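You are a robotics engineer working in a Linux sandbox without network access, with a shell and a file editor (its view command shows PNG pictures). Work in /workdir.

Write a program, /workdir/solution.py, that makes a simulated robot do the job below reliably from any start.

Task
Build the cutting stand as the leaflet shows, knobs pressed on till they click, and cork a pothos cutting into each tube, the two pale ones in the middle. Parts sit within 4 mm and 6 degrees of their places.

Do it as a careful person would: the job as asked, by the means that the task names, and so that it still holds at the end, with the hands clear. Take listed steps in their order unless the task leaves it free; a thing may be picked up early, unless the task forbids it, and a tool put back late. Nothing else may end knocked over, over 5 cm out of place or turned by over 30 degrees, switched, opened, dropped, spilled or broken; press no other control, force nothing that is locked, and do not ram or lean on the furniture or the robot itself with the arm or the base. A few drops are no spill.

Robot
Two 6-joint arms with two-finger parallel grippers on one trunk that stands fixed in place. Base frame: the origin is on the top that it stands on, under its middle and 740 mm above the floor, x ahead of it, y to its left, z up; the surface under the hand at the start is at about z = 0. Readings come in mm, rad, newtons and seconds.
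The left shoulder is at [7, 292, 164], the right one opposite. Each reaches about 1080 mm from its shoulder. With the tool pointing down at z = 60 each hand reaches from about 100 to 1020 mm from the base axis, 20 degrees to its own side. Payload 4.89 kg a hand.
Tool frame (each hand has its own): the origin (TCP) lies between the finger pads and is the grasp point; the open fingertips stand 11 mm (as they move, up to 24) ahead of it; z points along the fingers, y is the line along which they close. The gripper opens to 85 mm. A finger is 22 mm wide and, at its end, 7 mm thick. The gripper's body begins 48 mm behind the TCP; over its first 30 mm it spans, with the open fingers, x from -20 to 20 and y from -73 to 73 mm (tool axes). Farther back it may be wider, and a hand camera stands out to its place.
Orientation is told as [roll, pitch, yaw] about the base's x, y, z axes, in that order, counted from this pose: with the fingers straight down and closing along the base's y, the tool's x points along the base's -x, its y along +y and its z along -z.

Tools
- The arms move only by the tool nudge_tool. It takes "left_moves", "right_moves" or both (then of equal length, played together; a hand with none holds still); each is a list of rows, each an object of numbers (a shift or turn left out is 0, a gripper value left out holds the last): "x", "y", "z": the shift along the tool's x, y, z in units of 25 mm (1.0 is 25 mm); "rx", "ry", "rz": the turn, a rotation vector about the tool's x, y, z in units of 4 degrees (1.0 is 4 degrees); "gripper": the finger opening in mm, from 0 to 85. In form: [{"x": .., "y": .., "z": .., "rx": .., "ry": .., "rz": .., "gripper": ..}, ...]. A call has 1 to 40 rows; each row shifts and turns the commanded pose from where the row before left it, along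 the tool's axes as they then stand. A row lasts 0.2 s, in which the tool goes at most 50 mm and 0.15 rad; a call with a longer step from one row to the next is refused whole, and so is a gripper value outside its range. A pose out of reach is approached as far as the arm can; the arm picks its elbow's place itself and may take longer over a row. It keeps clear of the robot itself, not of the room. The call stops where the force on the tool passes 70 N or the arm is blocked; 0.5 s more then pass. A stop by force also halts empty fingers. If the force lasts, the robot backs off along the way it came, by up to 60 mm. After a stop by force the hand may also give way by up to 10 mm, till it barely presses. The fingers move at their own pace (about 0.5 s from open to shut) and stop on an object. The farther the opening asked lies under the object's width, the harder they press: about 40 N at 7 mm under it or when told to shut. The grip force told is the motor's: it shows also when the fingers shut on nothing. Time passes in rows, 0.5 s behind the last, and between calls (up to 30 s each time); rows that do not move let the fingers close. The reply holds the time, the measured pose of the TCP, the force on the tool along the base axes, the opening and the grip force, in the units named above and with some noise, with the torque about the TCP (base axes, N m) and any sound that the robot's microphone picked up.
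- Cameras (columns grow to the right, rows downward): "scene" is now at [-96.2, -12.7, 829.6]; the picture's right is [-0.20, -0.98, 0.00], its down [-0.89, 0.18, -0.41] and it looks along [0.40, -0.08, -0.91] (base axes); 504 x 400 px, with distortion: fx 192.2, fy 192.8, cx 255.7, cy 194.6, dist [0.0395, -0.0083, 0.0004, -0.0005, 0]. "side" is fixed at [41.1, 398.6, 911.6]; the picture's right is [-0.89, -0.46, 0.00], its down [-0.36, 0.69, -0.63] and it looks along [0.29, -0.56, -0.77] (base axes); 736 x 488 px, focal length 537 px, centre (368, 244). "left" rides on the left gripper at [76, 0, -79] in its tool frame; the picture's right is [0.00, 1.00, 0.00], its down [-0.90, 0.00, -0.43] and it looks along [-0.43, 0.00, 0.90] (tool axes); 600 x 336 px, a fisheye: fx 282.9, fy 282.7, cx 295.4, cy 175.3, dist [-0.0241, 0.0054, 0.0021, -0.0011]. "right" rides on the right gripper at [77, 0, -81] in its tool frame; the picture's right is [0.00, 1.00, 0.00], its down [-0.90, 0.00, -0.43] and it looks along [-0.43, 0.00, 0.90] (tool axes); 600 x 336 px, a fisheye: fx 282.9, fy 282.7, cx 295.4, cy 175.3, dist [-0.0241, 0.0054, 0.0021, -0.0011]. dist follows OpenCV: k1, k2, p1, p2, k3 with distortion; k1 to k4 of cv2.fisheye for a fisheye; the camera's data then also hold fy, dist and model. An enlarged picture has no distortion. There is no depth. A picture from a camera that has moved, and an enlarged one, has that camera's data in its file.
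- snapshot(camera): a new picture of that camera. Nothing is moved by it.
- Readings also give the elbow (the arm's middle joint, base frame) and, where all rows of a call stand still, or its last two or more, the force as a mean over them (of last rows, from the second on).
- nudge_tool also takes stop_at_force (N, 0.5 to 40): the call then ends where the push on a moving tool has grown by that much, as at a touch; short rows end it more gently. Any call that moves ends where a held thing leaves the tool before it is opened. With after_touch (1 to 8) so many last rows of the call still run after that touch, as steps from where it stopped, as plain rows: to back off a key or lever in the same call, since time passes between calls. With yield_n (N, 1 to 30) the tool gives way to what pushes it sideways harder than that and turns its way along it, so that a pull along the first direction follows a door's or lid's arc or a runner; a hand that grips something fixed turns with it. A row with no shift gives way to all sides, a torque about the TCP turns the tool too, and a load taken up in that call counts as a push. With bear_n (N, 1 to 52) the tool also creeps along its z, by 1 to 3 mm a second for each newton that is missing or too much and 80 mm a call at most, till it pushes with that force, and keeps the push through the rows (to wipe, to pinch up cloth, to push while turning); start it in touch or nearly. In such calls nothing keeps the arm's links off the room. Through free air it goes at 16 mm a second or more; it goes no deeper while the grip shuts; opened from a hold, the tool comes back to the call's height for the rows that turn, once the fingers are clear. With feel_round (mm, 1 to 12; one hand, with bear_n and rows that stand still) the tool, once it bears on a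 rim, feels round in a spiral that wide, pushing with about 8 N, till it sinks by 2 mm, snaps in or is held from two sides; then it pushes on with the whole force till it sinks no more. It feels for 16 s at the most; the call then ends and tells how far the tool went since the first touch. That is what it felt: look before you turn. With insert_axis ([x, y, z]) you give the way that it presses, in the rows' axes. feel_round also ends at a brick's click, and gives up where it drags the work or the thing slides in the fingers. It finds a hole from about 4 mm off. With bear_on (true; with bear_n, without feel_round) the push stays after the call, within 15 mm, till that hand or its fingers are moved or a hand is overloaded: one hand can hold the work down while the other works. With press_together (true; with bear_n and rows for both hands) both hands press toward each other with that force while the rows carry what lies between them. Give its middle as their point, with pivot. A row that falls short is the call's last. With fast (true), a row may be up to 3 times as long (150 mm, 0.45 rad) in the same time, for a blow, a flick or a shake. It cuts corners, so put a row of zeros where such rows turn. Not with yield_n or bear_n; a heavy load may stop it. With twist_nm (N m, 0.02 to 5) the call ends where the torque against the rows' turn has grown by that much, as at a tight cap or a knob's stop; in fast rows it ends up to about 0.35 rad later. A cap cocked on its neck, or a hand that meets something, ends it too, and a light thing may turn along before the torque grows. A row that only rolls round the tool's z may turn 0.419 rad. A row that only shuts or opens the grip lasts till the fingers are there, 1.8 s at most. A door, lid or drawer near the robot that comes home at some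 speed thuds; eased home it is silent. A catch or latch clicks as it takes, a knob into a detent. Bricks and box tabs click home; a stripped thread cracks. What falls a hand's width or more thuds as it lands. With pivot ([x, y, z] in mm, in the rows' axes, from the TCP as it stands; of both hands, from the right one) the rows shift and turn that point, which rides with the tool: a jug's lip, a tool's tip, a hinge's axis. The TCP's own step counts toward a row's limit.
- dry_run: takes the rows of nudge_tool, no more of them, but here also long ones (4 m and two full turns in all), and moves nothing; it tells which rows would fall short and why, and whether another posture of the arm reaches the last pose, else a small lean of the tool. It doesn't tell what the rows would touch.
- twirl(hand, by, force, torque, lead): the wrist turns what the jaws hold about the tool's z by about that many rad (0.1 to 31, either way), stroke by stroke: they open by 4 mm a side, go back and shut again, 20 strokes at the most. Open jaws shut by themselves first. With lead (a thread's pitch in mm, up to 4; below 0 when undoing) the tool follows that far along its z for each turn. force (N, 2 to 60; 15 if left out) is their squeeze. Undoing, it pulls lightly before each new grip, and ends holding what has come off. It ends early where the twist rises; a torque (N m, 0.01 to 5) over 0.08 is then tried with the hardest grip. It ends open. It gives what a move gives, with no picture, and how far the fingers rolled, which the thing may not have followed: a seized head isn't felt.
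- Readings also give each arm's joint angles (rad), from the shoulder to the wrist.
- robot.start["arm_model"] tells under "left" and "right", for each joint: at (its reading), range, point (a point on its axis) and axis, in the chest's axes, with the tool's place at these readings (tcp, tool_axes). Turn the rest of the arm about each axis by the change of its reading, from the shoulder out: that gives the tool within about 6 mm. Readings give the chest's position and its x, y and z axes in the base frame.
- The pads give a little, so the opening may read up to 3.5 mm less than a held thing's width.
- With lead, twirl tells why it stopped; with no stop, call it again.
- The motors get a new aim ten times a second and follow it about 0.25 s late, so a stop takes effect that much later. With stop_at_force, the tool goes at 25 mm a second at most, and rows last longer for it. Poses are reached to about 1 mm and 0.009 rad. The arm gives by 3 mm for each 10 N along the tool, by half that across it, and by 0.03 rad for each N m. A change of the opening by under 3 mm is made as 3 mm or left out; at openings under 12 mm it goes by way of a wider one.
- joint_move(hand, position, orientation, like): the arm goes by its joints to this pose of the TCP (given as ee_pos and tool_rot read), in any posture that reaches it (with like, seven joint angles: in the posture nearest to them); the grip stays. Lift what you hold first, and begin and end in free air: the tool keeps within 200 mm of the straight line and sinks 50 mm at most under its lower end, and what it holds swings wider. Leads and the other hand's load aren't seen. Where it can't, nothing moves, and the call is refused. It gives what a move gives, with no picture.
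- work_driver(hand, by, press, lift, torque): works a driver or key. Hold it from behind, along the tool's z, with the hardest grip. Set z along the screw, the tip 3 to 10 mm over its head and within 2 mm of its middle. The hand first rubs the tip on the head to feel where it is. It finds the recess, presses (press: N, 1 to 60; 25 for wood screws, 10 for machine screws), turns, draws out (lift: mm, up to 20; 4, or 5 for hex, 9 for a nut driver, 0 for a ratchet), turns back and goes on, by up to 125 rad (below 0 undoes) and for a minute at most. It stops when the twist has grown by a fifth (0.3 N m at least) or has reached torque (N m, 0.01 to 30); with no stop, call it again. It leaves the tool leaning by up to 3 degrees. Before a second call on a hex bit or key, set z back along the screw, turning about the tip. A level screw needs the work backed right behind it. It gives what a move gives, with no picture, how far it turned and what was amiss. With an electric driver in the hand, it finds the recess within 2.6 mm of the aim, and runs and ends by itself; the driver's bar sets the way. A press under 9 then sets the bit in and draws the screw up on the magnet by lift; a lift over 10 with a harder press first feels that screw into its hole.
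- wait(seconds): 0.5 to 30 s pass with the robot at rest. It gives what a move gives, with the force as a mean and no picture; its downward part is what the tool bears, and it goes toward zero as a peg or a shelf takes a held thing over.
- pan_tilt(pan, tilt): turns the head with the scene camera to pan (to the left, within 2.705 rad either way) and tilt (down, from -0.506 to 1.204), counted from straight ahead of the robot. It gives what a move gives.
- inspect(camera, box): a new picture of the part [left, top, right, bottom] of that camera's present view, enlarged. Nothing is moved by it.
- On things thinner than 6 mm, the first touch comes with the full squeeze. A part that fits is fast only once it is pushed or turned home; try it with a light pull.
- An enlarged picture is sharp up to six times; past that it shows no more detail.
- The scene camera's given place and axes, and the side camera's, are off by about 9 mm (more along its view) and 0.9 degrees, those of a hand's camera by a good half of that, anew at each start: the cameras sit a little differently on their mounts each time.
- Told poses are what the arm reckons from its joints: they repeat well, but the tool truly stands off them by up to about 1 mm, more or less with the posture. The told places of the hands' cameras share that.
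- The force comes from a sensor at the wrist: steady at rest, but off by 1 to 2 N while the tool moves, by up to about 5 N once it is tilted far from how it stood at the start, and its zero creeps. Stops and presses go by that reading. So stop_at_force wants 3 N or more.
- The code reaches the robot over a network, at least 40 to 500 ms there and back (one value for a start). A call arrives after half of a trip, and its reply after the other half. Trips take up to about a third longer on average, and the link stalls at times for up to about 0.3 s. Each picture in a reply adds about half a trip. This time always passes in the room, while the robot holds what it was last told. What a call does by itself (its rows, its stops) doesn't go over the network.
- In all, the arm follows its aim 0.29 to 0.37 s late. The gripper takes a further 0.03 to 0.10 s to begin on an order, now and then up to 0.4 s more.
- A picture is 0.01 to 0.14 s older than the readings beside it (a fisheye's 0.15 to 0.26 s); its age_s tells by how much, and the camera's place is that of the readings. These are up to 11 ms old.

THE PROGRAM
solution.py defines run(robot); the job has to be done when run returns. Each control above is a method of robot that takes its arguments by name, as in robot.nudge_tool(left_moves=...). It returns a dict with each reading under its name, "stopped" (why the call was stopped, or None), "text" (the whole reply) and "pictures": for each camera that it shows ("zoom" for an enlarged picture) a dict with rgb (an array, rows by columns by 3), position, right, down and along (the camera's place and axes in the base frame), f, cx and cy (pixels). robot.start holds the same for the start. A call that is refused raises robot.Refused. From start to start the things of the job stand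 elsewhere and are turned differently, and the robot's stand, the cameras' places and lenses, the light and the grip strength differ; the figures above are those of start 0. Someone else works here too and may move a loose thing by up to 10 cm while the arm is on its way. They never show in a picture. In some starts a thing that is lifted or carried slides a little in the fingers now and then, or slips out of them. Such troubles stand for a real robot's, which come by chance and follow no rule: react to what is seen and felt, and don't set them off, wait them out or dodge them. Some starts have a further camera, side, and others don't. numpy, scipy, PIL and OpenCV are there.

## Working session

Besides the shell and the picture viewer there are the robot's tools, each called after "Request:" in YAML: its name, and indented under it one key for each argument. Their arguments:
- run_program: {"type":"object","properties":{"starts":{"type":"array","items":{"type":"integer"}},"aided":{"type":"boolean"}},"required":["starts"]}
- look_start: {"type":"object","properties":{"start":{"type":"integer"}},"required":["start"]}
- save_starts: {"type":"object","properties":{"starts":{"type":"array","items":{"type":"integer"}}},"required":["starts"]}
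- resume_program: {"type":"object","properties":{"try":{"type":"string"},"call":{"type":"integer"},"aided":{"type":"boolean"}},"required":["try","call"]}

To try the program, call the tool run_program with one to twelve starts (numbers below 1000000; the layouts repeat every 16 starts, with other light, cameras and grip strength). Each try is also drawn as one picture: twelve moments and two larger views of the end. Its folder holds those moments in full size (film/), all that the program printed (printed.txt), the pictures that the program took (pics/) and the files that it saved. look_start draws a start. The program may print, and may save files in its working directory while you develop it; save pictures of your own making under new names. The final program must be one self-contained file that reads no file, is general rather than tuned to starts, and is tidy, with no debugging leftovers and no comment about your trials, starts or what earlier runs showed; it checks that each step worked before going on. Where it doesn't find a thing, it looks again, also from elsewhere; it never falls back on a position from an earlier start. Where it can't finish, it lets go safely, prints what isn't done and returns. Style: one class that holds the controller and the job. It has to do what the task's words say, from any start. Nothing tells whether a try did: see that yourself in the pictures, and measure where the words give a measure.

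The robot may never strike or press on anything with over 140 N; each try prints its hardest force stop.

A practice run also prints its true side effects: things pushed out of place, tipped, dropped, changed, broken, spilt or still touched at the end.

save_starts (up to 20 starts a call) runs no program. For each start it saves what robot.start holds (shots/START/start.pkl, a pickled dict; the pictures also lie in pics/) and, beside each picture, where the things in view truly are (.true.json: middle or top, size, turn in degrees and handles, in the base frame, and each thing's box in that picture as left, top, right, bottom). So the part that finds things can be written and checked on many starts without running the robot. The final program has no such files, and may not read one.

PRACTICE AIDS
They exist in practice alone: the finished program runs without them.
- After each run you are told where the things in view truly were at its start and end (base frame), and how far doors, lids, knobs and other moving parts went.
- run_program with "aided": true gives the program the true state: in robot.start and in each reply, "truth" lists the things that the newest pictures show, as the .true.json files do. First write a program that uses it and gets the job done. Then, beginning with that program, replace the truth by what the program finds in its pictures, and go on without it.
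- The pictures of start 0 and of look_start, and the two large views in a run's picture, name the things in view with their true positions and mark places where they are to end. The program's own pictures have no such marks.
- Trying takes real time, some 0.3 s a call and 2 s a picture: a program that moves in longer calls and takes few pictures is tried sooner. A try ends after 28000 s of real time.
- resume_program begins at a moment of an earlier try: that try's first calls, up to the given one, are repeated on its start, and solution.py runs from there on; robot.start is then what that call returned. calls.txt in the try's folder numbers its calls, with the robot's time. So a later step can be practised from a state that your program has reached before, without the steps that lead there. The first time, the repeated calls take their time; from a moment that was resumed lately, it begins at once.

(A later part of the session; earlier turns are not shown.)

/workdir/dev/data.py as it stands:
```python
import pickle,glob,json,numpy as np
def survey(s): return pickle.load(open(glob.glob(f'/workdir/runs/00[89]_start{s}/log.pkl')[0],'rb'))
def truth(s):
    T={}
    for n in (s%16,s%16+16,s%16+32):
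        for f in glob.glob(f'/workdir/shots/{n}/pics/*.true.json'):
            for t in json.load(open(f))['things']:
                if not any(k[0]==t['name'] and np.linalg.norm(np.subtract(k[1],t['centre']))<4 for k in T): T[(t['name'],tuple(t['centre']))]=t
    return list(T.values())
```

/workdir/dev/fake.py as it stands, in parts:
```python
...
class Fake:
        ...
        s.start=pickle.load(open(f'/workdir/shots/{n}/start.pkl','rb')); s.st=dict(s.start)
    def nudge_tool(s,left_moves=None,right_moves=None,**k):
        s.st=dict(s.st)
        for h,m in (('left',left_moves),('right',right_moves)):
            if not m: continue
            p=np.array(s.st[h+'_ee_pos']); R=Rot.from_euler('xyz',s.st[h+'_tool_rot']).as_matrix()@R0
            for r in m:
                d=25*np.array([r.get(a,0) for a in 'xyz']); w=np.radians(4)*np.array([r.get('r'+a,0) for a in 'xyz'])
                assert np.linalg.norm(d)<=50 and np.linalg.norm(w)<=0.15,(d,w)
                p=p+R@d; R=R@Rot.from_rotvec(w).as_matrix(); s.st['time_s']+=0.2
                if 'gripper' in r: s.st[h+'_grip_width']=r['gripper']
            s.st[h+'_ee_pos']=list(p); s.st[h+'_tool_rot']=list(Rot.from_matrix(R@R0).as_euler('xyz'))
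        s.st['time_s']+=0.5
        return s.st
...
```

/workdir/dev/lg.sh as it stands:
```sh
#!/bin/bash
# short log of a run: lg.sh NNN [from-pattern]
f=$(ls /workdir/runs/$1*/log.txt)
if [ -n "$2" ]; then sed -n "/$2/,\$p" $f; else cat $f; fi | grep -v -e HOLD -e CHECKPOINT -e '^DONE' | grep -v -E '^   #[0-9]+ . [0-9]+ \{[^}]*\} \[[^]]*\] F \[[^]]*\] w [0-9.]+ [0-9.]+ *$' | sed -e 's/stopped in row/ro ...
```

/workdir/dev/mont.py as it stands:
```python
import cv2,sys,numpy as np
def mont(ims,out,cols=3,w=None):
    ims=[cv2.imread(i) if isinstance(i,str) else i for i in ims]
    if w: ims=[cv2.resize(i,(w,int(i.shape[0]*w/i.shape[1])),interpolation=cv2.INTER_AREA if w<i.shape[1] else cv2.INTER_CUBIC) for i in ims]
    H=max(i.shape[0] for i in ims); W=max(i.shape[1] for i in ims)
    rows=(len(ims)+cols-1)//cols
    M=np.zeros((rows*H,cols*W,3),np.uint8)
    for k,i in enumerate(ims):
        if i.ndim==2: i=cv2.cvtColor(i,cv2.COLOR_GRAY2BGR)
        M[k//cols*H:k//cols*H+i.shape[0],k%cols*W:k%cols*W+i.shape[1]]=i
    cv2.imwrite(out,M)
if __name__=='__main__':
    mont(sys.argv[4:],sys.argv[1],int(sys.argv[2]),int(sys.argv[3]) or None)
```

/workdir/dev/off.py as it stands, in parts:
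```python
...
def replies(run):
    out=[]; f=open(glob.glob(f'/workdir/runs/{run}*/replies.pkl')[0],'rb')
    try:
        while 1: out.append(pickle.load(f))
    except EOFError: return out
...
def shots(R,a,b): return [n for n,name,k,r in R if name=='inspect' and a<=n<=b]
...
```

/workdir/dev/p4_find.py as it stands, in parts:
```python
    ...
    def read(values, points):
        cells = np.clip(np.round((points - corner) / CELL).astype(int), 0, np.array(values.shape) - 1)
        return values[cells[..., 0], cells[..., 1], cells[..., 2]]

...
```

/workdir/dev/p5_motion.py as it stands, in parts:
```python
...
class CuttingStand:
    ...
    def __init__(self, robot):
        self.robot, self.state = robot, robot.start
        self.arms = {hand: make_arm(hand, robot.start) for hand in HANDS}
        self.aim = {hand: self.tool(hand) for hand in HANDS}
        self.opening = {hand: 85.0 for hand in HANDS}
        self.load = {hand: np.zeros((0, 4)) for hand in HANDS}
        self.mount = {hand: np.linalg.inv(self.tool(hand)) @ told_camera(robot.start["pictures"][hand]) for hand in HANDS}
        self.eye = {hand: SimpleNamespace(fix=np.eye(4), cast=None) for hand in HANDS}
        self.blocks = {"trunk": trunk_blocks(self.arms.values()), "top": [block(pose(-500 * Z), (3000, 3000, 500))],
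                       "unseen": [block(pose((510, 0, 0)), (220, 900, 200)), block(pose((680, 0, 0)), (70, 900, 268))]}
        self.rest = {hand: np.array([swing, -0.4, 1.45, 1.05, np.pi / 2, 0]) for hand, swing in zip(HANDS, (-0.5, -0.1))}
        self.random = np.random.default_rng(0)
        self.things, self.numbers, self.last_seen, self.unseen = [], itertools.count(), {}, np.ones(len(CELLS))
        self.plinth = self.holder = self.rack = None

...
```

```bash
cd /workdir; W=190 dev/lg.sh 023_start4 'STEP 9'
```

```text
STEP 9 cutting dark
  examine cutting 12 (157.2 -127.7 13.3|z -0.64 0.77 0.08|yaw -49.7) 0.88 [0.9 0.6]
  pick cutting 12 right w 27 49 tilt 72 (146.3 -114.7 27.4|z 0.15 -0.18 -0.97|yaw -50.2) score 3.11 [0. 0. 0.]
  in place 1.0
  grasp failed
  examine cutting 12 (156.0 -128.7 13.6|z -0.63 0.77 0.08|yaw -50.2) 0.89 [1.5 0.8]
  pick cutting 12 left w 27 49 tilt 72 (145.3 -115.5 27.7|z 0.14 -0.18 -0.97|yaw -51.0) score 3.09 [0. 0. 0.]
  in place 1.0
  track rail 19 1.0 [-0.    0.   -0.01]
  see hold 3 0.66 [-1.2 -0.5 -0.   0.  -0.4 -0. ]
  track rail 19 0.79 [-0.01  0.   -0.04]
   #405 l 19 {'stop_at_force': 4} [348.6, -37.8, 172.8] F [1.6, 1.3, 4.2] w 24.6 1.1 row 19 (left hand): FORCE
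  left to go 0.1
  seated cutting 12 0.2 [-0.1  0.3 -0.3 -0.1 -0.3 -0. ]
STEP 10 cutting pale
  examine cutting 13 (478.8 -409.9 13.1|z -0.76 -0.64 0.09|yaw 45.7) 0.87 [4.1 5.3]
  pick cutting 13 right w 27 49 tilt 72 (461.8 -417.9 32.7|z 0.33 -0.05 -0.94|yaw 44.6) score 2.59 [0. 0. 0.]
  in place 0.97
   #429 r 27 {} [497.4, -235.9, 238.5] F [-0.8, 1.3, 1.8] w 23.8 0.1 heard: thud, thud / row 13 (right hand): the held thing left the tool; 
  FORGET cutting 13 [ 497. -236.    0.]
  examine cutting 11 (620.9 -215.2 12.5|z 0.12 0.99 0.12|yaw -96.7) 0.91 [0.8 0. ]
  pick cutting 11 right w 27 49 tilt 72 (622.8 -198.8 27.2|z -0.02 -0.20 -0.98|yaw -96.7) score 1.94 [0. 0. 0.]
  in place 1.0
  track rail 19 -1.0 [0. 0. 0.]
  see hold 3 0.53 [-1.   0.  -0.6 -0.5  1.9  1.6]
  track rail 19 -1.0 [0. 0. 0.]
   #456 r 19 {'stop_at_force': 4} [331.2, 15.0, 171.8] F [-0.3, 3.1, 3.1] w 24.6 2.0 row 19 (right hand): FORCE
  left to go 0.6
  seated cutting 11 0.35 [-0.7 -0.5 -1.1 -0.2  0.1  0. ]
STEP 11 cutting pale
  search cutting [ 483. -228.   18.]
  discover cutting [(0.81, '(525.2 -245.2 12.7|z -0.46 -0.88 0.15|yaw -27.6)')]
  examine cutting 30 (524.8 -244.8 12.9|z -0.44 -0.89 0.12|yaw 62.1) 0.87 [0.7 2. ]
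  examine cutting 30 (524.8 -245.1 13.4|z -0.44 -0.89 0.11|yaw 63.4) 0.85 [0.6 0.6]
ASIDE cutting 30 False
  examine cutting 30 (524.6 -245.1 13.2|z -0.44 -0.89 0.11|yaw 63.7) 0.87 [0.2 0.2]
  examine cutting 30 (524.6 -245.1 13.4|z -0.44 -0.89 0.11|yaw 63.7) 0.85 [0.1 0.2]
ASIDE cutting 30 False
  examine cutting 30 (524.9 -245.0 13.5|z -0.44 -0.89 0.11|yaw 63.6) 0.84 [0.3 0. ]
  examine cutting 30 (524.7 -245.0 13.5|z -0.44 -0.89 0.11|yaw 63.6) 0.87 [0.2 0. ]
ASIDE cutting 30 False
  examine cutting 30 (524.8 -245.1 13.4|z -0.44 -0.89 0.11|yaw 63.6) 0.85 [0.2 0.2]
  examine cutting 30 (524.7 -245.0 13.2|z -0.44 -0.89 0.11|yaw 63.7) 0.85 [0.2 0.1]
ASIDE cutting 30 False
  examine cutting 30 (524.9 -245.0 13.0|z -0.44 -0.89 0.11|yaw 63.7) 0.86 [0.2 0.1]
  examine cutting 30 (524.6 -245.2 13.5|z -0.44 -0.89 0.11|yaw 63.6) 0.85 [0.6 0.2]
ASIDE cutting 30 False
  examine cutting 30 (524.8 -245.1 13.3|z -0.44 -0.89 0.11|yaw 63.6) 0.83 [0.3 0.2]
  examine cutting 30 (524.8 -244.9 13.2|z -0.44 -0.89 0.11|yaw 63.6) 0.87 [0.2 0.2]
ASIDE cutting 30 False
  examine cutting 30 (524.8 -245.2 13.2|z -0.44 -0.89 0.11|yaw 63.7) 0.86 [0.3 0.2]
  examine cutting 30 (524.7 -244.9 12.8|z -0.44 -0.89 0.11|yaw 63.6) 0.86 [0.4 0.1]
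ASIDE cutting 30 False
  examine cutting 30 (524.8 -245.1 13.1|z -0.44 -0.89 0.11|yaw 63.7) 0.88 [0.3 0. ]
  examine cutting 30 (524.7 -245.0 13.4|z -0.44 -0.89 0.11|yaw 63.7) 0.85 [0.4 0.1]
ASIDE cutting 30 False
FAILED 11 cutting
STEP 12 cutting dark
  examine cutting 14 (358.7 -282.0 20.4|z -0.45 0.88 0.13|yaw -62.8) 0.8 [0.5 0.2]
  examine cutting 14 (358.6 -281.5 20.3|z -0.45 0.88 0.13|yaw -62.8) 0.78 [0.6 0.2]
ASIDE cutting 14 True
  pick cutting 14 right w 27 49 tilt 110 (354.9 -284.5 37.8|z 0.01 0.52 -0.85|yaw -57.0) score -1.49 [-17. -52.   3.]
  in place 0.96
  set down cutting 14 (420.0 -410.0 17.0|z 0.70 -0.70 0.12|yaw 135.0)
  examine cutting 14 (417.7 -412.1 14.3|z 0.68 -0.73 0.11|yaw 135.2) 0.89 [4.1 2.4]
  pick cutting 14 right w 27 36.0 tilt 72 (429.4 -417.7 33.4|z -0.32 -0.01 -0.95|yaw 128.1) score 0.9 [0. 0. 0.]
  in place 1.0
  track rail 19 -1.0 [0. 0. 0.]
  see hold 3 0.68 [ 0.3 -0.6 -2.   0.2  1.9 -0.5]
  track rail 19 -1.0 [0. 0. 0.]
   #620 r 19 {'stop_at_force': 4} [361.2, 137.4, 235.0] F [-1.2, 1.5, -0.3] w 24.6 1.6 row 7 (right hand): FORCE
  left to go 66.6
  see hold 3 0.71 [-0.   0.   0.4  0.   0.3 -0. ]
  follow plinth 6 (346.8 51.6 0.0|z 0.00 0.00 1.00|yaw 86.5) 0.75 [0.6 0.3]
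  track rail 19 -1.0 [0. 0. 0.]
   #637 r 19 {'stop_at_force': 4} [363.5, 138.5, 234.8] F [-0.7, 0.9, -0.8] w 24.6 2.0 row 7 (right hand): FORCE
  left to go 66.4
  see hold 3 0.68 [ 0.1 -0.1 -1.1  0.3  2.9 -0.8]
  follow plinth 6 (346.8 51.5 0.0|z 0.00 0.00 1.00|yaw 86.5) 0.77 [0.1 0. ]
  set down cutting 14 (360.0 -410.0 17.0|z 0.70 -0.70 0.12|yaw 135.0)
  examine cutting 14 (359.1 -410.4 14.3|z 0.67 -0.73 0.10|yaw 135.3) 0.89 [2.9 2.7]
  pick cutting 14 left w 27 49 tilt 80 (372.4 -418.7 31.4|z -0.24 -0.12 -0.96|yaw 130.0) score 2.13 [0. 0. 0.]
  in place 1.0
  grasp failed
  examine cutting 14 (359.7 -410.9 14.1|z 0.67 -0.74 0.10|yaw 132.6) 0.85 [0.8 0.5]
  pick cutting 14 left w 27 49 tilt 90 (364.8 -422.9 31.2|z 0.26 0.10 -0.96|yaw -48.0) score 1.91 [0. 0. 0.]
  in place 0.96
  set down cutting 14 (360.0 -410.0 17.0|z 0.70 -0.70 0.12|yaw 135.0)
  examine cutting 14 (361.1 -409.8 14.5|z 0.70 -0.71 0.11|yaw 135.0) 0.83 [2.7 1. ]
  pick cutting 14 left w 27 49 tilt 80 (374.6 -417.6 31.8|z -0.23 -0.13 -0.96|yaw 131.9) score 2.23 [0. 0. 0.]
  in place 1.0
  set down cutting 14 (360.0 -440.0 17.0|z -0.70 -0.70 0.12|yaw 45.0)
  examine cutting 14 (368.2 -443.1 13.3|z -0.67 -0.73 0.08|yaw 44.0) 0.8 [9.5 3.4]
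  pick cutting 14 left w 27 49 tilt 72 (352.2 -453.5 32.6|z 0.34 0.01 -0.94|yaw 52.1) score 2.79 [0. 0. 0.]
  in place 0.98
  set down cutting 14 (390.0 -410.0 17.0|z -0.99 0.00 0.12|yaw -0.0)
  examine cutting 14 (391.4 -407.2 13.5|z -0.99 0.05 0.11|yaw -0.1) 0.88 [4.7 3. ]
  pick cutting 14 left w 27 49 tilt 72 (374.8 -406.4 28.0|z 0.21 -0.01 -0.98|yaw -2.9) score 3.57 [0. 0. 0.]
  in place 0.98
  set down cutting 14 (390.0 -410.0 17.0|z -0.99 0.00 0.12|yaw -0.0)
  examine cutting 14 (390.1 -411.7 14.2|z -0.99 0.03 0.10|yaw 0.1) 0.9 [3.3 2.1]
  pick cutting 14 left w 27 49 tilt 72 (373.4 -411.1 28.7|z 0.21 -0.01 -0.98|yaw -1.8) score 3.53 [0. 0. 0.]
  in place 1.0
  track rail 19 -1.0 [0. 0. 0.]
  see hold 3 0.74 [-0.4  0.  -0.5  0.1  0.1 -0.2]
  track rail 19 -1.0 [0. 0. 0.]
  left to go -1.3
  seated cutting 14 0.18 [ 0.  -0.1  0.  -0.3  0.2 -0. ]
real 1887
```

```bash
cd /workdir; sed -n '/STEP 9/,/STEP 11/p' runs/023_start4/log.txt | grep -v HOLD | cut -c1-260; echo; W=190 dev/lg.sh 023_start5 'STEP 9' | uniq | head -90
```

```text
STEP 9 cutting dark
  examine cutting 12 (157.2 -127.7 13.3|z -0.64 0.77 0.08|yaw -49.7) 0.88 [0.9 0.6]
  pick cutting 12 right w 27 49 tilt 72 (146.3 -114.7 27.4|z 0.15 -0.18 -0.97|yaw -50.2) score 3.11 [0. 0. 0.]
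  in place 1.0
   #372 r 10 {'stop_at_force': 5} [145.2, -115.9, 27.2] F [-0.3, 0.9, 1.3] w 49.1 0.0 
   #373 r 1 {} [145.2, -115.9, 27.1] F [-0.5, 1.1, 1.4] w 33.1 0.1 
   #374 r 1 {} [145.2, -115.9, 27.1] F [-0.3, 0.9, 1.5] w 30.4 0.1 
   #375 r 1 {} [145.2, -115.9, 27.0] F [-0.4, 1.0, 1.3] w 27.3 0.0 
   #376 r 1 {} [145.1, -115.9, 27.4] F [-0.2, 1.1, 1.6] w 33.5 1.0 
  grasp failed
   #377 r 1 {} [145.1, -115.9, 27.2] F [-0.2, 0.9, 1.3] w 48.8 0.0 
  examine cutting 12 (156.0 -128.7 13.6|z -0.63 0.77 0.08|yaw -50.2) 0.89 [1.5 0.8]
  pick cutting 12 left w 27 49 tilt 72 (145.3 -115.5 27.7|z 0.14 -0.18 -0.97|yaw -51.0) score 3.09 [0. 0. 0.]
  in place 1.0
   #388 l 10 {'stop_at_force': 5} [144.5, -115.4, 28.3] F [0.6, 0.1, -0.3] w 48.8 0.0 
   #389 l 1 {} [144.7, -115.2, 28.3] F [0.3, 0.0, 0.3] w 32.8 0.0 
   #390 l 1 {} [144.7, -115.2, 28.3] F [0.7, 0.0, -0.1] w 30.0 0.0 
   #391 l 1 {} [144.7, -115.2, 28.2] F [0.6, -0.3, 0.2] w 26.9 0.0 
   #392 l 1 {} [144.7, -115.2, 28.4] F [0.1, 0.1, 0.5] w 24.6 1.4 
  track rail 19 1.0 [-0.    0.   -0.01]
  see hold 3 0.66 [-1.2 -0.5 -0.   0.  -0.4 -0. ]
  track rail 19 0.79 [-0.01  0.   -0.04]
   #404 l 2 {'stop_at_force': 8} [349.0, -36.5, 264.8] F [1.7, 0.8, 2.4] w 24.6 1.1 
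   #405 l 19 {'stop_at_force': 4} [348.6, -37.8, 172.8] F [1.6, 1.3, 4.2] w 24.6 1.1 stopped in row 19 (left hand): FORCE
  left to go 0.1
   #407 l 1 {} [348.5, -37.7, 172.7] F [1.6, 1.0, 2.3] w 49.1 0.0 
  seated cutting 12 0.2 [-0.1  0.3 -0.3 -0.1 -0.3 -0. ]
DONE 9 cutting
CHECKPOINT s9 call 412 t 996.3
STEP 10 cutting pale
  examine cutting 13 (478.8 -409.9 13.1|z -0.76 -0.64 0.09|yaw 45.7) 0.87 [4.1 5.3]
  pick cutting 13 right w 27 49 tilt 72 (461.8 -417.9 32.7|z 0.33 -0.05 -0.94|yaw 44.6) score 2.59 [0. 0. 0.]
  in place 0.97
   #422 r 10 {'stop_at_force': 5} [462.1, -417.8, 32.5] F [0.1, 0.6, 1.1] w 49.1 0.0 
   #423 r 1 {} [462.1, -417.9, 32.5] F [0.2, 0.8, 0.8] w 33.1 0.1 
   #424 r 1 {} [462.0, -417.8, 32.4] F [0.3, 0.7, 1.0] w 30.4 0.0 
   #425 r 1 {} [462.0, -417.8, 32.4] F [0.2, 0.6, 1.2] w 27.3 0.1 
   #426 r 1 {} [462.0, -417.8, 32.4] F [0.1, 0.7, 1.1] w 24.6 1.3 
   #429 r 27 {} [497.4, -235.9, 238.5] F [-0.8, 1.3, 1.8] w 23.8 0.1 heard: thud, thud / stopped in row 13 (right hand): the held thing left the tool; the commanded pose is now the measured one
   #430 r 1 {} [497.4, -235.9, 238.3] F [-0.8, 1.2, 1.2] w 23.8 0.1 
  FORGET cutting 13 [ 497. -236.    0.]
  examine cutting 11 (620.9 -215.2 12.5|z 0.12 0.99 0.12|yaw -96.7) 0.91 [0.8 0. ]
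  pick cutting 11 right w 27 49 tilt 72 (622.8 -198.8 27.2|z -0.02 -0.20 -0.98|yaw -96.7) score 1.94 [0. 0. 0.]
  in place 1.0
   #439 r 10 {'stop_at_force': 5} [622.4, -199.1, 27.7] F [0.0, -0.2, 1.2] w 49.1 0.1 
   #440 r 1 {} [622.3, -199.1, 27.6] F [0.1, -0.2, 1.3] w 33.1 0.2 
   #441 r 1 {} [622.3, -199.1, 27.6] F [0.0, -0.1, 1.1] w 30.4 0.1 
   #442 r 1 {} [622.3, -199.1, 27.5] F [0.1, -0.1, 1.1] w 27.3 0.1 
   #443 r 1 {} [622.3, -199.1, 27.6] F [0.0, -0.4, 1.5] w 25.4 1.9 
  track rail 19 -1.0 [0. 0. 0.]
  see hold 3 0.53 [-1.   0.  -0.6 -0.5  1.9  1.6]
  track rail 19 -1.0 [0. 0. 0.]
   #455 r 2 {'stop_at_force': 8} [330.4, 15.9, 263.0] F [-0.5, 3.1, 2.8] w 24.6 1.6 
   #456 r 19 {'stop_at_force': 4} [331.2, 15.0, 171.8] F [-0.3, 3.1, 3.1] w 24.6 2.0 stopped in row 19 (right hand): FORCE
  left to go 0.6
   #458 r 1 {} [331.2, 15.0, 171.7] F [-0.3, 3.0, 2.5] w 49.1 0.0 
  seated cutting 11 0.35 [-0.7 -0.5 -1.1 -0.2  0.1  0. ]
DONE 10 cutting
CHECKPOINT s10 call 463 t 1106.3
STEP 11 cutting pale

STEP 9 cutting dark
  examine cutting 14 (5.2 -149.3 12.6|z 0.91 0.41 0.09|yaw -155.5) 0.85 [0.3 0.2]
  pick cutting 14 right w 27 49 tilt 62 (23.6 -140.9 28.9|z -0.35 -0.16 -0.92|yaw -155.7) score 3.1 [23. 10.  3.]
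  in place 1.0
   #316 r 1 {} [23.2, -141.7, 28.1] F [0.1, 1.0, 0.9] w 24.6 2.2 row 1 (right hand): the held thing left the tool; 
  track rail 7 0.59 [-0.13  0.06 -0.06]
  see hold 3 0.61 [-0.3 -0.5  0.1 -0.   0.   0. ]
  track rail 7 0.57 [-0.09  0.05 -0.02]
   #332 r 19 {'stop_at_force': 4} [340.3, -64.8, 175.6] F [1.6, -4.3, -0.8] w 24.6 1.3 row 19 (right hand): FORCE
  left to go -0.0
  seated cutting 14 0.19 [-0.2  0.   0.3 -0.1 -0.2 -0. ]
STEP 10 cutting pale
  examine cutting 12 (435.7 -387.2 13.6|z 0.24 -0.97 0.10|yaw 103.7) 0.87 [1.4 0.5]
  pick cutting 12 right w 27 49 tilt 80 (439.2 -401.7 28.2|z -0.02 0.07 -1.00|yaw -76.1) score 1.54 [0. 0. 0.]
  in place 0.93
  set down cutting 12 (360.0 -410.0 17.0|z 0.70 -0.70 0.12|yaw 135.0)
  examine cutting 12 (350.2 -415.3 13.9|z 0.64 -0.76 0.15|yaw 134.4) 0.88 [11.6  5. ]
  pick cutting 12 right w 27 49 tilt 72 (364.0 -425.4 31.5|z -0.30 -0.03 -0.95|yaw 125.5) score 2.15 [0. 0. 0.]
  in place 0.99
   #371 r 1 {} [364.5, -425.5, 31.5] F [-0.1, 0.7, 0.4] w 26.9 7.9 row 1 (right hand): the held thing left the tool; 
  FORGET cutting 12 [ 364. -425.    0.]
  search cutting [ 384. -420.   18.]
  discover cutting [(0.88, '(333.3 -402.4 13.8|z 0.82 -0.56 0.11|yaw 54.4)')]
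  examine cutting 28 (333.2 -403.1 13.8|z 0.82 -0.56 0.11|yaw 145.5) 0.89 [0.7 0.3]
  pick cutting 28 left w 27 49 tilt 80 (345.5 -411.5 28.6|z -0.06 0.04 -1.00|yaw 145.7) score 2.6 [0. 0. 0.]
  in place 1.0
  set down cutting 28 (450.0 -380.0 17.0|z 0.99 -0.00 0.12|yaw 180.0)
  examine cutting 28 (447.6 -390.6 13.6|z 0.98 -0.10 0.15|yaw 179.3) 0.89 [11.3  5.7]
  pick cutting 28 left w 27 49 tilt 72 (464.5 -388.2 31.2|z -0.19 -0.23 -0.95|yaw 169.8) score 3.41 [0. 0. 0.]
  in place 1.0
  track rail 7 -1.0 [0. 0. 0.]
  see hold 3 0.59 [-0.5 -0.2 -1.1 -0.2 -0.1  0.6]
  track rail 7 -1.0 [0. 0. 0.]
  left to go -0.9
  seated cutting 28 0.57 [ 0.2  0.3  0.2 -0.  -0.2 -0. ]
STEP 11 cutting pale
  search cutting [ 384. -420.   18.]
  discover cutting []
  search cutting [ 349. -236.   18.]
  discover cutting [(0.65, '(250.3 -225.2 107.6|z -0.37 -0.28 0.89|yaw -6.0)')]
  examine cutting 30 (250.9 -231.0 107.3|z -0.36 -0.30 0.88|yaw 36.4) 0.09 [5.8 1.7]
  FORGET cutting 30 [ 250. -225.  108.]
  discover cutting [(0.71, '(257.2 -231.3 107.1|z 0.27 -0.36 0.90|yaw 4.6)')]
  examine cutting 31 (257.4 -231.7 107.6|z 0.27 -0.37 0.89|yaw 126.5) 0.75 [0.8 0.6]
  pick cutting 31 left w 27 49 tilt 62 (255.7 -229.3 133.5|z 0.34 -0.47 -0.82|yaw 125.8) score 2.99 [ 4. 25.  3.]
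  in place 1.0
   #466 l 1 {} [255.8, -227.8, 132.5] F [1.4, 0.5, -1.1] w 24.6 1.0 row 1 (left hand): the held thing left the tool; 
  grasp failed
  examine cutting 31 (257.4 -232.0 107.8|z 0.28 -0.36 0.89|yaw 125.8) 0.73 [0.3 0.9]
  pick cutting 31 left w 27 49 tilt 72 (257.2 -223.9 133.7|z 0.21 -0.68 -0.70|yaw 121.0) score 2.56 [ 3. 25.  3.]
  in place 0.98
   #484 l 5 {} [260.2, -199.2, 179.2] F [1.5, -0.5, -2.0] w 23.0 0.0 row 4 (left hand): the held thing left the tool; 
  FORGET cutting 31 [ 260. -199.    0.]
  search cutting [ 263. -220.   18.]
  discover cutting [(0.71, '(274.7 -240.8 114.5|z 0.61 -0.42 0.67|yaw 30.7)'), (0.43, '(283.8 -304.5 48.2|z -0.23 0.75 0.62|yaw 13.6)'), (0.42, '(255.2 -208.8 105.5|z 0.55 -0.01 0.83|yaw 2.9
  examine cutting 32 (274.7 -241.4 115.4|z 0.61 -0.41 0.68|yaw 145.6) 0.7 [1.  0.7]
  pick cutting 32 left w 27 49 tilt 72 (277.6 -243.3 139.7|z 0.35 -0.23 -0.91|yaw 146.3) score 3.02 [14. 21.  3.]
  in place 1.0
  track rail 7 -1.0 [0. 0. 0.]
  see hold 3 0.73 [ 0.6  0.8  0.8 -0.6 -0.7  2. ]
  track rail 7 0.88 [ 0.04 -0.    0.08]
   #520 l 19 {'stop_at_force': 4} [344.9, 75.6, 182.9] F [0.9, 0.9, -3.1] w 23.0 2.3 row 19 (left hand): the held thing left the tool; 
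  left to go 7.8
  see hold 3 0.59 [-0.9  2.  -0.6 -1.4 -0.5  3.8]
  follow plinth 6 (358.3 37.6 0.0|z 0.00 0.00 1.00|yaw 87.8) 0.81 [0.3 0.2]
  track rail 7 0.89 [-0.01  0.   -0.01]
   #537 l 19 {'stop_at_force': 4} [343.4, 75.1, 174.6] F [1.4, 1.4, -1.8] w 23.8 3.1 row 19 (left hand): FORCE
  left to go 0.3
  seated cutting 32 0.01 [-2.  -0.4 -0.5  0.1 -0.5  0. ]
STEP 12 cutting dark
  examine cutting 13 (171.8 14.2 14.3|z -0.53 0.84 0.09|yaw -51.0) 0.21 [2.6 4.5]
  FORGET cutting 13 [173.  16.  14.]
  discover cutting [(0.86, '(155.6 3.9 13.3|z -0.39 0.91 0.11|yaw 22.6)'), (0.83, '(185.8 11.1 13.5|z -0.08 0.99 0.13|yaw 4.2)')]
  examine cutting 34 (155.8 3.9 13.4|z -0.39 0.91 0.09|yaw -67.0) 0.85 [0.2 1.1]
  pick cutting 34 left w 27 49 tilt 80 (153.5 19.6 30.5|z -0.20 -0.18 -0.96|yaw -64.2) score 3.0 [0. 0. 0.]
  in place 1.0
   #559 l 10 {'stop_at_force': 5} [158.8, 23.7, 54.1] F [0.5, -0.2, 0.1] w 49.1 0.0 row 7 (left hand): FORCE
  grasp failed
  examine cutting 34 (154.9 2.5 13.0|z -0.45 0.89 0.09|yaw -66.7) 0.87 [1.7 3.3]
  pick cutting 34 left w 27 49 tilt 72 (150.9 21.0 32.6|z -0.12 -0.31 -0.94|yaw -58.7) score 2.51 [0. 0. 0.]
  in place 1.0
   #570 l 10 {'stop_at_force': 5} [152.8, 27.3, 49.5] F [0.8, -0.2, -0.1] w 49.1 0.0 row 9 (left hand): FORCE
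  grasp failed
  examine cutting 34 (154.5 2.0 13.2|z -0.47 0.88 0.09|yaw -63.4) 0.88 [0.6 1.5]
  pick cutting 34 left w 27 49 tilt 80 (151.0 17.5 30.3|z -0.19 -0.19 -0.96|yaw 120.7) score 2.5 [0. 0. 0.]
  in place 0.99
   #581 l 10 {'stop_at_force': 5} [155.2, 21.9, 52.4] F [0.0, -0.2, 0.3] w 49.1 0.1 row 8 (left hand): FORCE
  grasp failed
  examine cutting 34 (154.1 2.7 13.4|z -0.47 0.88 0.10|yaw -61.9) 0.88 [0.9 0.4]
  pick cutting 34 right w 27 49 tilt 62 (147.9 23.6 32.2|z -0.02 -0.44 -0.90|yaw -54.4) score 2.34 [0. 0. 0.]
```

```bash
cd /workdir; grep -n -E '^   #(31[0-9]|36[5-9]|37[0-4]|46[1-8]|47[7-9]|48[0-6]|49[5-9]|50[0-9]|51[0-9]|52[0-2]|53[5-9]) ' runs/023_start5/log.txt | cut -c1-230; W=190 dev/lg.sh 023_start5 'STEP 12' | tail -n +20 | uniq | head -40; cat runs/023_start5/printed.txt | tail; ls runs/023_start5
```

```text
200:   #312 r 10 {'stop_at_force': 5} [23.1, -141.8, 28.6] F [0.4, 1.1, -0.3] w 49.1 0.0 
201:   #313 r 1 {} [23.1, -141.8, 28.7] F [0.7, 0.9, -0.3] w 33.1 0.0 
202:   #314 r 1 {} [23.1, -141.8, 28.6] F [0.6, 0.8, -0.1] w 30.4 0.0 
203:   #315 r 1 {} [23.1, -141.8, 28.6] F [0.6, 0.9, -0.3] w 27.3 0.1 
204:   #316 r 1 {} [23.2, -141.7, 28.1] F [0.1, 1.0, 0.9] w 24.6 2.2 stopped in row 1 (right hand): the held thing left the tool; the commanded pose is now the measured one
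236:   #367 r 10 {'stop_at_force': 5} [364.4, -425.4, 31.2] F [0.2, 0.2, -0.3] w 49.1 0.1 
237:   #368 r 1 {} [364.4, -425.4, 31.2] F [0.1, 0.6, 0.2] w 33.1 0.1 
238:   #369 r 1 {} [364.4, -425.4, 31.1] F [0.3, 0.7, -0.3] w 30.4 0.0 
239:   #370 r 1 {} [364.4, -425.5, 31.1] F [0.3, 0.7, -0.4] w 27.3 0.1 
240:   #371 r 1 {} [364.5, -425.5, 31.5] F [-0.1, 0.7, 0.4] w 26.9 7.9 stopped in row 1 (right hand): the held thing left the tool; the commanded pose is now the measured one
242:   #374 r 1 {} [364.0, -425.0, 91.3] F [0.2, 0.5, -0.6] w 24.2 0.1 
290:   #462 l 10 {'stop_at_force': 5} [256.0, -227.8, 132.9] F [1.1, 0.8, -0.9] w 49.1 0.1 
291:   #463 l 1 {} [255.9, -227.8, 132.8] F [1.7, 0.7, -1.1] w 33.1 0.0 
292:   #464 l 1 {} [255.9, -227.8, 132.7] F [1.5, 0.8, -0.9] w 30.4 0.2 
293:   #465 l 1 {} [255.9, -227.8, 132.6] F [1.5, 0.5, -1.1] w 27.3 0.0 
294:   #466 l 1 {} [255.8, -227.8, 132.5] F [1.4, 0.5, -1.1] w 24.6 1.0 stopped in row 1 (left hand): the held thing left the tool; the commanded pose is now the measured one
296:   #467 l 1 {} [255.8, -227.8, 132.5] F [1.6, 0.8, -0.9] w 49.1 0.1 
300:   #477 l 10 {'stop_at_force': 5} [257.0, -224.2, 133.6] F [1.2, -0.3, -1.7] w 49.1 0.1 
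301:   #478 l 1 {} [257.0, -224.2, 133.5] F [1.1, 0.2, -1.6] w 33.1 0.1 
302:   #479 l 1 {} [257.0, -224.2, 133.5] F [1.3, 0.1, -1.7] w 30.4 0.0 
303:   #480 l 1 {} [257.0, -224.2, 133.5] F [1.6, 0.2, -1.8] w 27.3 0.1 
304:   #481 l 1 {} [257.0, -224.2, 133.5] F [1.5, 0.2, -1.6] w 23.8 1.9 
306:   #484 l 5 {} [260.2, -199.2, 179.2] F [1.5, -0.5, -2.0] w 23.0 0.0 stopped in row 4 (left hand): the held thing left the tool; the commanded pose is now the measured one
307:   #485 l 1 {} [260.2, -199.2, 179.3] F [1.3, -0.8, -2.4] w 23.0 0.1 
314:   #502 l 10 {'stop_at_force': 5} [278.0, -242.5, 140.0] F [0.2, 0.7, 0.5] w 49.1 0.0 
315:   #503 l 1 {} [278.0, -242.5, 139.9] F [0.1, 0.8, 0.2] w 33.1 0.1 
316:   #504 l 1 {} [277.9, -242.5, 139.9] F [0.1, 0.8, 0.4] w 30.4 0.1 
317:   #505 l 1 {} [277.9, -242.5, 139.9] F [0.2, 0.8, 0.5] w 27.3 0.1 
318:   #506 l 1 {} [277.9, -242.4, 139.9] F [0.3, 0.7, 0.4] w 23.0 2.0 
325:   #519 l 2 {'stop_at_force': 8} [344.3, 75.3, 266.9] F [1.6, 1.5, -2.5] w 23.8 2.1 
326:   #520 l 19 {'stop_at_force': 4} [344.9, 75.6, 182.9] F [0.9, 0.9, -3.1] w 23.0 2.3 stopped in row 19 (left hand): the held thing left the tool; the commanded pose is now the measured one
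332:   #536 l 2 {'stop_at_force': 8} [343.7, 75.3, 266.1] F [1.1, 0.5, -2.4] w 23.0 2.6 
333:   #537 l 19 {'stop_at_force': 4} [343.4, 75.1, 174.6] F [1.4, 1.4, -1.8] w 23.8 3.1 stopped in row 19 (left hand): FORCE
335:   #539 l 1 {} [344.0, 74.5, 174.5] F [0.4, 0.5, -2.6] w 49.1 0.1 
  examine cutting 34 (154.1 2.7 13.4|z -0.47 0.88 0.10|yaw -61.9) 0.88 [0.9 0.4]
  pick cutting 34 right w 27 49 tilt 62 (147.9 23.6 32.2|z -0.02 -0.44 -0.90|yaw -54.4) score 2.34 [0. 0. 0.]
  in place 1.0
   #593 r 10 {'stop_at_force': 5} [148.3, 33.3, 53.4] F [-1.0, -0.2, 0.8] w 49.1 0.1 row 8 (right hand): FORCE
  grasp failed
  examine cutting 34 (154.3 2.2 13.4|z -0.47 0.88 0.10|yaw -61.9) 0.91 [0.6 0. ]
  pick cutting 34 left w 27 49 tilt 80 (150.8 17.5 30.6|z -0.19 -0.19 -0.96|yaw -59.2) score 1.97 [0. 0. 0.]
  in place 1.0
   #605 l 10 {'stop_at_force': 5} [157.2, 20.6, 53.6] F [-0.4, 0.0, -0.1] w 49.1 0.1 row 8 (left hand): FORCE
  grasp failed
  examine cutting 34 (150.9 -0.4 13.3|z -0.49 0.86 0.09|yaw -61.7) 0.89 [4.2 1.6]
  pick cutting 34 left w 27 49 tilt 72 (146.0 17.8 32.8|z -0.10 -0.32 -0.94|yaw 124.4) score 1.81 [0. 0. 0.]
  in place 1.0
   #616 l 10 {'stop_at_force': 5} [148.2, 23.9, 50.1] F [0.6, -0.6, -0.1] w 49.1 0.0 row 9 (left hand): FORCE
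  grasp failed
  examine cutting 34 (149.7 -0.4 13.1|z -0.51 0.86 0.09|yaw -60.3) 0.91 [1.3 0.9]
  pick cutting 34 left w 27 49 tilt 62 (142.5 20.4 31.6|z 0.00 -0.45 -0.89|yaw 128.1) score 1.3 [0. 0. 0.]
  in place 0.98
   #627 l 10 {'stop_at_force': 5} [142.1, 31.4, 53.9] F [1.3, -1.0, 0.1] w 49.1 0.0 row 7 (left hand): FORCE
  grasp failed
FAILED 12 cutting
real 1641
failed 12 cutting
calls.txt
ck_clear.pkl
ck_s0.pkl
ck_s1.pkl
ck_s10.pkl
ck_s11.pkl
ck_s12.pkl
ck_s2.pkl
ck_s3.pkl
ck_s4.pkl
ck_s5.pkl
ck_s6.pkl
ck_s7.pkl
ck_s8.pkl
ck_s9.pkl
ck_stock.pkl
film
film.png
log.txt
pics
printed.txt
replies.pkl
solution.py
views_survey.pkl
```

```bash
cd /workdir; cat > /tmp/a.py <<'E'
exec(open('/workdir/dev/off.py').read())
R=replies('023_start4')
for n,name,k,r in R:
    if 372<=n<=377 or 426<=n<=430:
        print(n,name,(k.get('right_moves') or [{}])[0].get('gripper'), r['time_s'], r['right_grip_width'], r['right_finger_force'], r['right_ee_pos'])
        if n in(376,429): print(r['text'])
E
python3 /tmp/a.py
```

```text
372 nudge_tool None 910.5 49.1 0.0 [145.2, -115.9, 27.2]
373 nudge_tool 33.0 911.5 33.1 0.1 [145.2, -115.9, 27.1]
374 nudge_tool 30.0 912.4 30.4 0.1 [145.2, -115.9, 27.1]
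375 nudge_tool 27.0 913.2 27.3 0.0 [145.2, -115.9, 27.0]
376 nudge_tool 24.0 914.7 33.5 1.0 [145.1, -115.9, 27.4]
time_s: 914.7
left_ee_pos: [365.5, 434.7, 507.4]
left_tool_rot: [-0.002, 0.003, 0.501]
left_wrist_force: [0.6, -0.2, -0.6]
left_mean force: [0.72, -0.31, -0.75]
left_torque: [0.05, 0.11, 0.0]
left_grip_width: 13.3
left_finger_force: 0.0
left_joint angles: [-0.503, -0.398, 0.0, 1.452, 1.049, 1.569, -0.002]
left_elbow: [-81.0, 334.0, 556.1]
right_ee_pos: [145.1, -115.9, 27.4]
right_tool_rot: [0.005, 0.234, 2.264]
right_wrist_force: [-0.2, 1.1, 1.6]
right_mean force: [-0.37, 1.0, 1.66]
right_torque: [-0.1, 0.0, -0.02]
right_grip_width: 33.5
right_finger_force: 1.0
right_joint angles: [1.037, -0.01, 0.0, 2.524, 2.428, 1.789, -1.216]
right_elbow: [51.7, -420.1, 589.0]
right joints allow a turn about the tool's z of: [4.189, -1.745]
chest position: [-0.0, 0.1, 164.0]
chest axes: [[1.0, 0.0, 0.0], [0.0, 1.0, 0.0], [0.0, 0.0, 1.0]]
head pan, tilt: [0.059, 1.127]
377 nudge_tool 49.0 915.7 48.8 0.0 [145.1, -115.9, 27.2]
426 nudge_tool 24.0 1035.3 24.6 1.3 [462.0, -417.8, 32.4]Traceback (most recent call last):
  File "/tmp/a.py", line 5, in <module>
    print(n,name,(k.get('right_moves') or [{}])[0].get('gripper'), r['time_s'], r['right_grip_width'], r['right_finger_force'], r['right_ee_pos'])
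                                                                   ~^^^^^^^^^^
KeyError: 'time_s'
```

```bash
cd /workdir; for r in 014 015 016; do echo == $r; grep -E '^   #' runs/${r}_start5/log.txt | cut -c1-170 | head -40; done; tail -5 runs/014_start5/printed.txt
```

```text
== 014
   #228 r 10 {'stop_at_force': 10} [166.7, 32.3, 32.5] F [0.0, 1.1, 0.9] w 49.1 0.2 
   #229 r 1 {} [166.6, 32.3, 32.7] F [-0.2, 0.7, 1.0] w 21.4 2.5 stopped in row 1 (right hand): the held thing left the tool; the commanded pose is now the measured one
   #230 r 1 {} [166.6, 32.3, 32.7] F [0.2, 1.0, 0.9] w 49.5 0.0 
   #240 r 10 {'stop_at_force': 10} [253.7, -217.2, 123.6] F [0.5, 2.4, 1.7] w 49.1 0.0 
   #241 r 1 {} [253.7, -217.1, 123.8] F [0.7, 2.2, 2.3] w 21.1 8.3 
   #242 r 1 {} [253.7, -217.1, 123.7] F [0.8, 2.5, 1.8] w 49.5 0.1 
   #248 r 10 {'stop_at_force': 10} [18.9, -145.0, 26.5] F [0.7, 1.3, 0.1] w 49.1 0.1 
   #249 r 1 {} [19.1, -144.8, 27.2] F [0.8, 1.1, -0.1] w 21.8 3.0 stopped in row 1 (right hand): the held thing left the tool; the commanded pose is now the measured one
   #250 r 1 {} [19.1, -144.8, 27.2] F [0.5, 1.3, 0.0] w 49.1 0.1 
   #260 r 10 {'stop_at_force': 10} [434.9, -401.5, 30.4] F [0.5, -1.5, -0.2] w 49.1 0.1 
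   #261 r 1 {} [435.0, -401.5, 30.7] F [-0.1, -1.5, 0.0] w 20.7 8.3 
   #262 r 1 {} [435.0, -401.4, 30.6] F [0.4, -1.3, -0.1] w 49.1 0.0 
== 015
   #227 r 10 {'stop_at_force': 10} [167.0, 24.1, 26.6] F [-0.5, 0.3, 0.3] w 49.1 0.0 
   #228 r 1 {} [167.0, 24.2, 26.6] F [-0.4, -0.2, 0.1] w 36.3 0.0 
   #230 r 1 {} [167.0, 24.1, 26.5] F [-0.1, 0.2, 0.2] w 33.1 0.2 
   #232 r 1 {} [167.0, 24.1, 26.5] F [-0.5, 0.0, 0.2] w 30.4 0.1 
   #234 r 1 {} [166.9, 24.1, 26.4] F [-0.3, 0.0, 0.4] w 27.3 0.1 
   #236 r 1 {} [166.9, 24.2, 26.6] F [-0.5, 0.3, 0.9] w 24.2 2.4 
   #238 r 1 {} [166.9, 24.2, 26.5] F [-0.4, -0.1, 0.3] w 49.5 0.0 
   #249 l 10 {'stop_at_force': 10} [436.7, -392.2, 27.3] F [0.4, 0.7, 0.5] w 49.1 0.0 
   #250 l 1 {} [436.3, -392.4, 27.2] F [0.4, 0.8, 0.6] w 30.0 0.1 
   #252 l 1 {} [436.3, -392.4, 27.2] F [0.2, 0.5, 0.7] w 27.3 0.1 
   #254 l 1 {} [436.3, -392.4, 27.3] F [0.1, 0.7, 0.6] w 24.2 2.5 
   #256 l 1 {} [435.9, -392.5, 27.6] F [0.7, 0.4, 0.4] w 21.8 2.4 stopped in row 1 (left hand): the held thing left the tool; the commanded pose is now the measured one
   #258 l 1 {} [435.9, -392.5, 27.8] F [0.7, 0.6, 0.6] w 18.7 1.4 stopped in row 1 (left hand): the held thing left the tool; the commanded pose is now the measured one
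   #260 l 1 {} [435.8, -392.5, 27.8] F [0.7, 0.6, 0.8] w 16.4 5.2 
   #262 l 1 {} [435.8, -392.5, 27.8] F [0.8, 0.4, 0.6] w 48.8 0.1 
== 016
   #226 l 10 {'stop_at_force': 10} [165.5, 33.8, 32.7] F [0.3, 0.2, 0.0] w 49.1 0.1 
   #227 l 1 {} [165.6, 33.9, 32.9] F [0.6, 0.1, 0.0] w 30.0 0.0 
   #228 l 1 {} [165.6, 33.9, 32.9] F [0.6, -0.2, -0.3] w 27.3 0.0 
   #229 l 1 {} [165.6, 33.9, 32.9] F [0.3, -0.1, -0.2] w 24.2 2.8 
   #236 l 7 {'stop_at_force': 4} [344.7, 135.7, 244.5] F [0.8, 0.9, -2.6] w 24.2 2.8 
   #238 l 10 {'stop_at_force': 4} [344.1, 135.9, 195.1] F [0.3, 0.9, -3.1] w 24.2 2.2 
   #240 l 3 {'stop_at_force': 6} [344.0, 135.7, 188.4] F [0.0, 0.7, -3.0] w 24.2 2.3 
   #242 l 2 {'stop_at_force': 6} [344.1, 135.9, 185.5] F [0.6, 0.4, -2.3] w 24.2 2.2 
   #244 l 2 {'stop_at_force': 6} [344.1, 135.8, 182.6] F [0.8, 1.2, -2.6] w 24.2 2.6 
   #246 l 1 {'stop_at_force': 6} [344.1, 135.9, 180.6] F [0.7, 1.4, -2.8] w 24.2 2.1 
   #248 l 1 {'stop_at_force': 6} [344.0, 135.6, 178.4] F [0.5, 1.4, -2.6] w 24.2 2.6 
   #250 l 1 {'stop_at_force': 6} [344.1, 135.8, 176.4] F [0.5, 0.9, -2.9] w 24.2 2.3 
   #252 l 1 {'stop_at_force': 6} [344.0, 135.8, 175.1] F [0.7, 1.4, -0.2] w 23.8 2.9 
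   #254 l 1 {'stop_at_force': 6} [344.2, 136.8, 173.3] F [0.7, 0.9, -0.2] w 23.8 3.1 
   #256 l 1 {} [344.2, 136.8, 173.1] F [1.0, 0.8, -3.0] w 44.9 0.2 
```

```bash
cd /workdir; cat shots/5/pics/*scene.true.json | head -c 3000; ls shots/5/pics
```

```text
{"time_s": 0.0, "things": [{"name": "stand plinth", "centre": [359.0, 38.0, 14.0], "size": [360.0, 90.0, 28.0], "yaw": -92.0, "tilt": 0, "foot_top_z": [0.0, 28.0], "box": [192, 151, 278, 174]}, {"name": "wooden upright", "centre": [457.0, 126.0, 9.0], "size": [18.0, 36.0, 127.0], "yaw": 78.0, "tilt": 90, "foot_top_z": [0.0, 18.0], "box": [201, 139, 230, 151]}, {"name": "wooden upright", "centre": [468.0, -29.0, 9.0], "size": [18.0, 36.0, 127.0], "yaw": -83.0, "tilt": 90, "foot_top_z": [0.0, 18.0], "box": [235, 135, 264, 147]}, {"name": "tube rail", "centre": [252.0, 51.0, 8.0], "size": [350.0, 46.0, 15.0], "yaw": -86.0, "tilt": 0, "foot_top_z": [0.0, 15.0], "box": [191, 175, 276, 197]}, {"name": "glass tube", "centre": [339.0, 330.0, 79.0], "size": [25.0, 25.0, 145.0], "yaw": 95.0, "tilt": 0, "foot_top_z": [6.0, 151.0], "box": [149, 150, 167, 170]}, {"name": "glass tube", "centre": [395.0, 333.0, 79.0], "size": [25.0, 25.0, 145.0], "yaw": 92.0, "tilt": 0, "foot_top_z": [6.0, 151.0], "box": [150, 136, 168, 158]}, {"name": "glass tube", "centre": [451.0, 335.0, 79.0], "size": [25.0, 25.0, 145.0], "yaw": 92.0, "tilt": 0, "foot_top_z": [6.0, 151.0], "box": [150, 126, 168, 147]}, {"name": "glass tube", "centre": [507.0, 338.0, 79.0], "size": [25.0, 25.0, 145.0], "yaw": 92.0, "tilt": 0, "foot_top_z": [6.0, 151.0], "box": [152, 113, 169, 136]}, {"name": "dark pothos cutting", "centre": [11.0, -146.0, 14.0], "size": [61.0, 39.0, 189.0], "yaw": -74.0, "tilt": 84, "foot_top_z": [-33.0, 60.0], "box": [272, 220, 302, 265]}, {"name":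 "pale pothos cutting", "centre": [247.0, -229.0, 101.0], "size": [50.0, 53.0, 179.0], "yaw": 168.0, "tilt": 0, "foot_top_z": [12.0, 191.0], "box": [303, 156, 320, 174]}, {"name": "pale pothos cutting", "centre": [430.0, -387.0, 12.0], "size": [50.0, 53.0, 179.0], "yaw": -166.0, "tilt": 84, "foot_top_z": [-29.0, 53.0], "box": [312, 132, 348, 149]}, {"name": "dark pothos cutting", "centre": [170.0, 20.0, 14.0], "size": [61.0, 39.0, 189.0], "yaw": 29.0, "tilt": 84, "foot_top_z": [-33.0, 60.0], "box": [223, 191, 260, 222]}, {"name": "brass knob", "centre": [191.0, 260.0, 12.0], "size": [24.0, 24.0, 23.0], "yaw": -50.0, "tilt": 0, "foot_top_z": [0.0, 23.0], "box": [179, 199, 186, 206]}, {"name": "brass knob", "centre": [36.0, 123.0, 12.0], "size": [24.0, 24.0, 23.0], "yaw": 33.0, "tilt": 0, "foot_top_z": [0.0, 23.0], "box": [213, 236, 220, 243]}, {"name": "board stack leaflet", "centre": [628.0, 610.0, 133.0], "size": [420.0, 193.0, 265.0], "yaw": -90.0, "tilt": 0, "foot_top_z": [0.0, 265.0], "box": [50, 53, 160, 138]}, {"name": "cutting holder", "centre": [287.0, -237.0, 51.0], "size": [70.0, 300.0, 102.0], "yaw": -101.0, "tilt": 0, "foot_top_z": [0.0, 102.0], "box": [290, 130, 313, 209]}]}000_left.json
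000_left.png
000_left.true.json
000_right.json
000_right.png
000_right.true.json
000_scene.json
000_scene.png
000_scene.true.json
000_side.json
000_side.png
000_side.true.json
```

```bash
cd /workdir; cat > /tmp/a.py <<'E'
exec(open('/workdir/dev/off.py').read())
def pic(R,n):
    r=[e for e in R if e[0]==n][0][3]; im=r['pictures']['zoom']['rgb'][...,::-1].copy()
    im=(255*(im/255.)**0.7).astype('u1'); cv2.putText(im,str(n),(10,30),0,1,(0,0,255),2); return im
R5=replies('023_start5'); R4=replies('023_start4')
print(shots(R5,310,320),shots(R5,364,375),shots(R5,475,486),shots(R4,370,394),shots(R4,420,444))
ims=[pic(R5,317),pic(R5,366),pic(R5,372),pic(R4,393),pic(R4,427),pic(R4,444)]
cv2.imwrite('v/a.png',np.vstack([np.hstack(ims[:3]),np.hstack(ims[3:])]))
E
python3 /tmp/a.py
```

```text
[311, 317] [364, 366, 372] [476, 482] [371, 381, 383, 385, 387, 393] [421, 427, 432, 434, 436, 438, 444]
```

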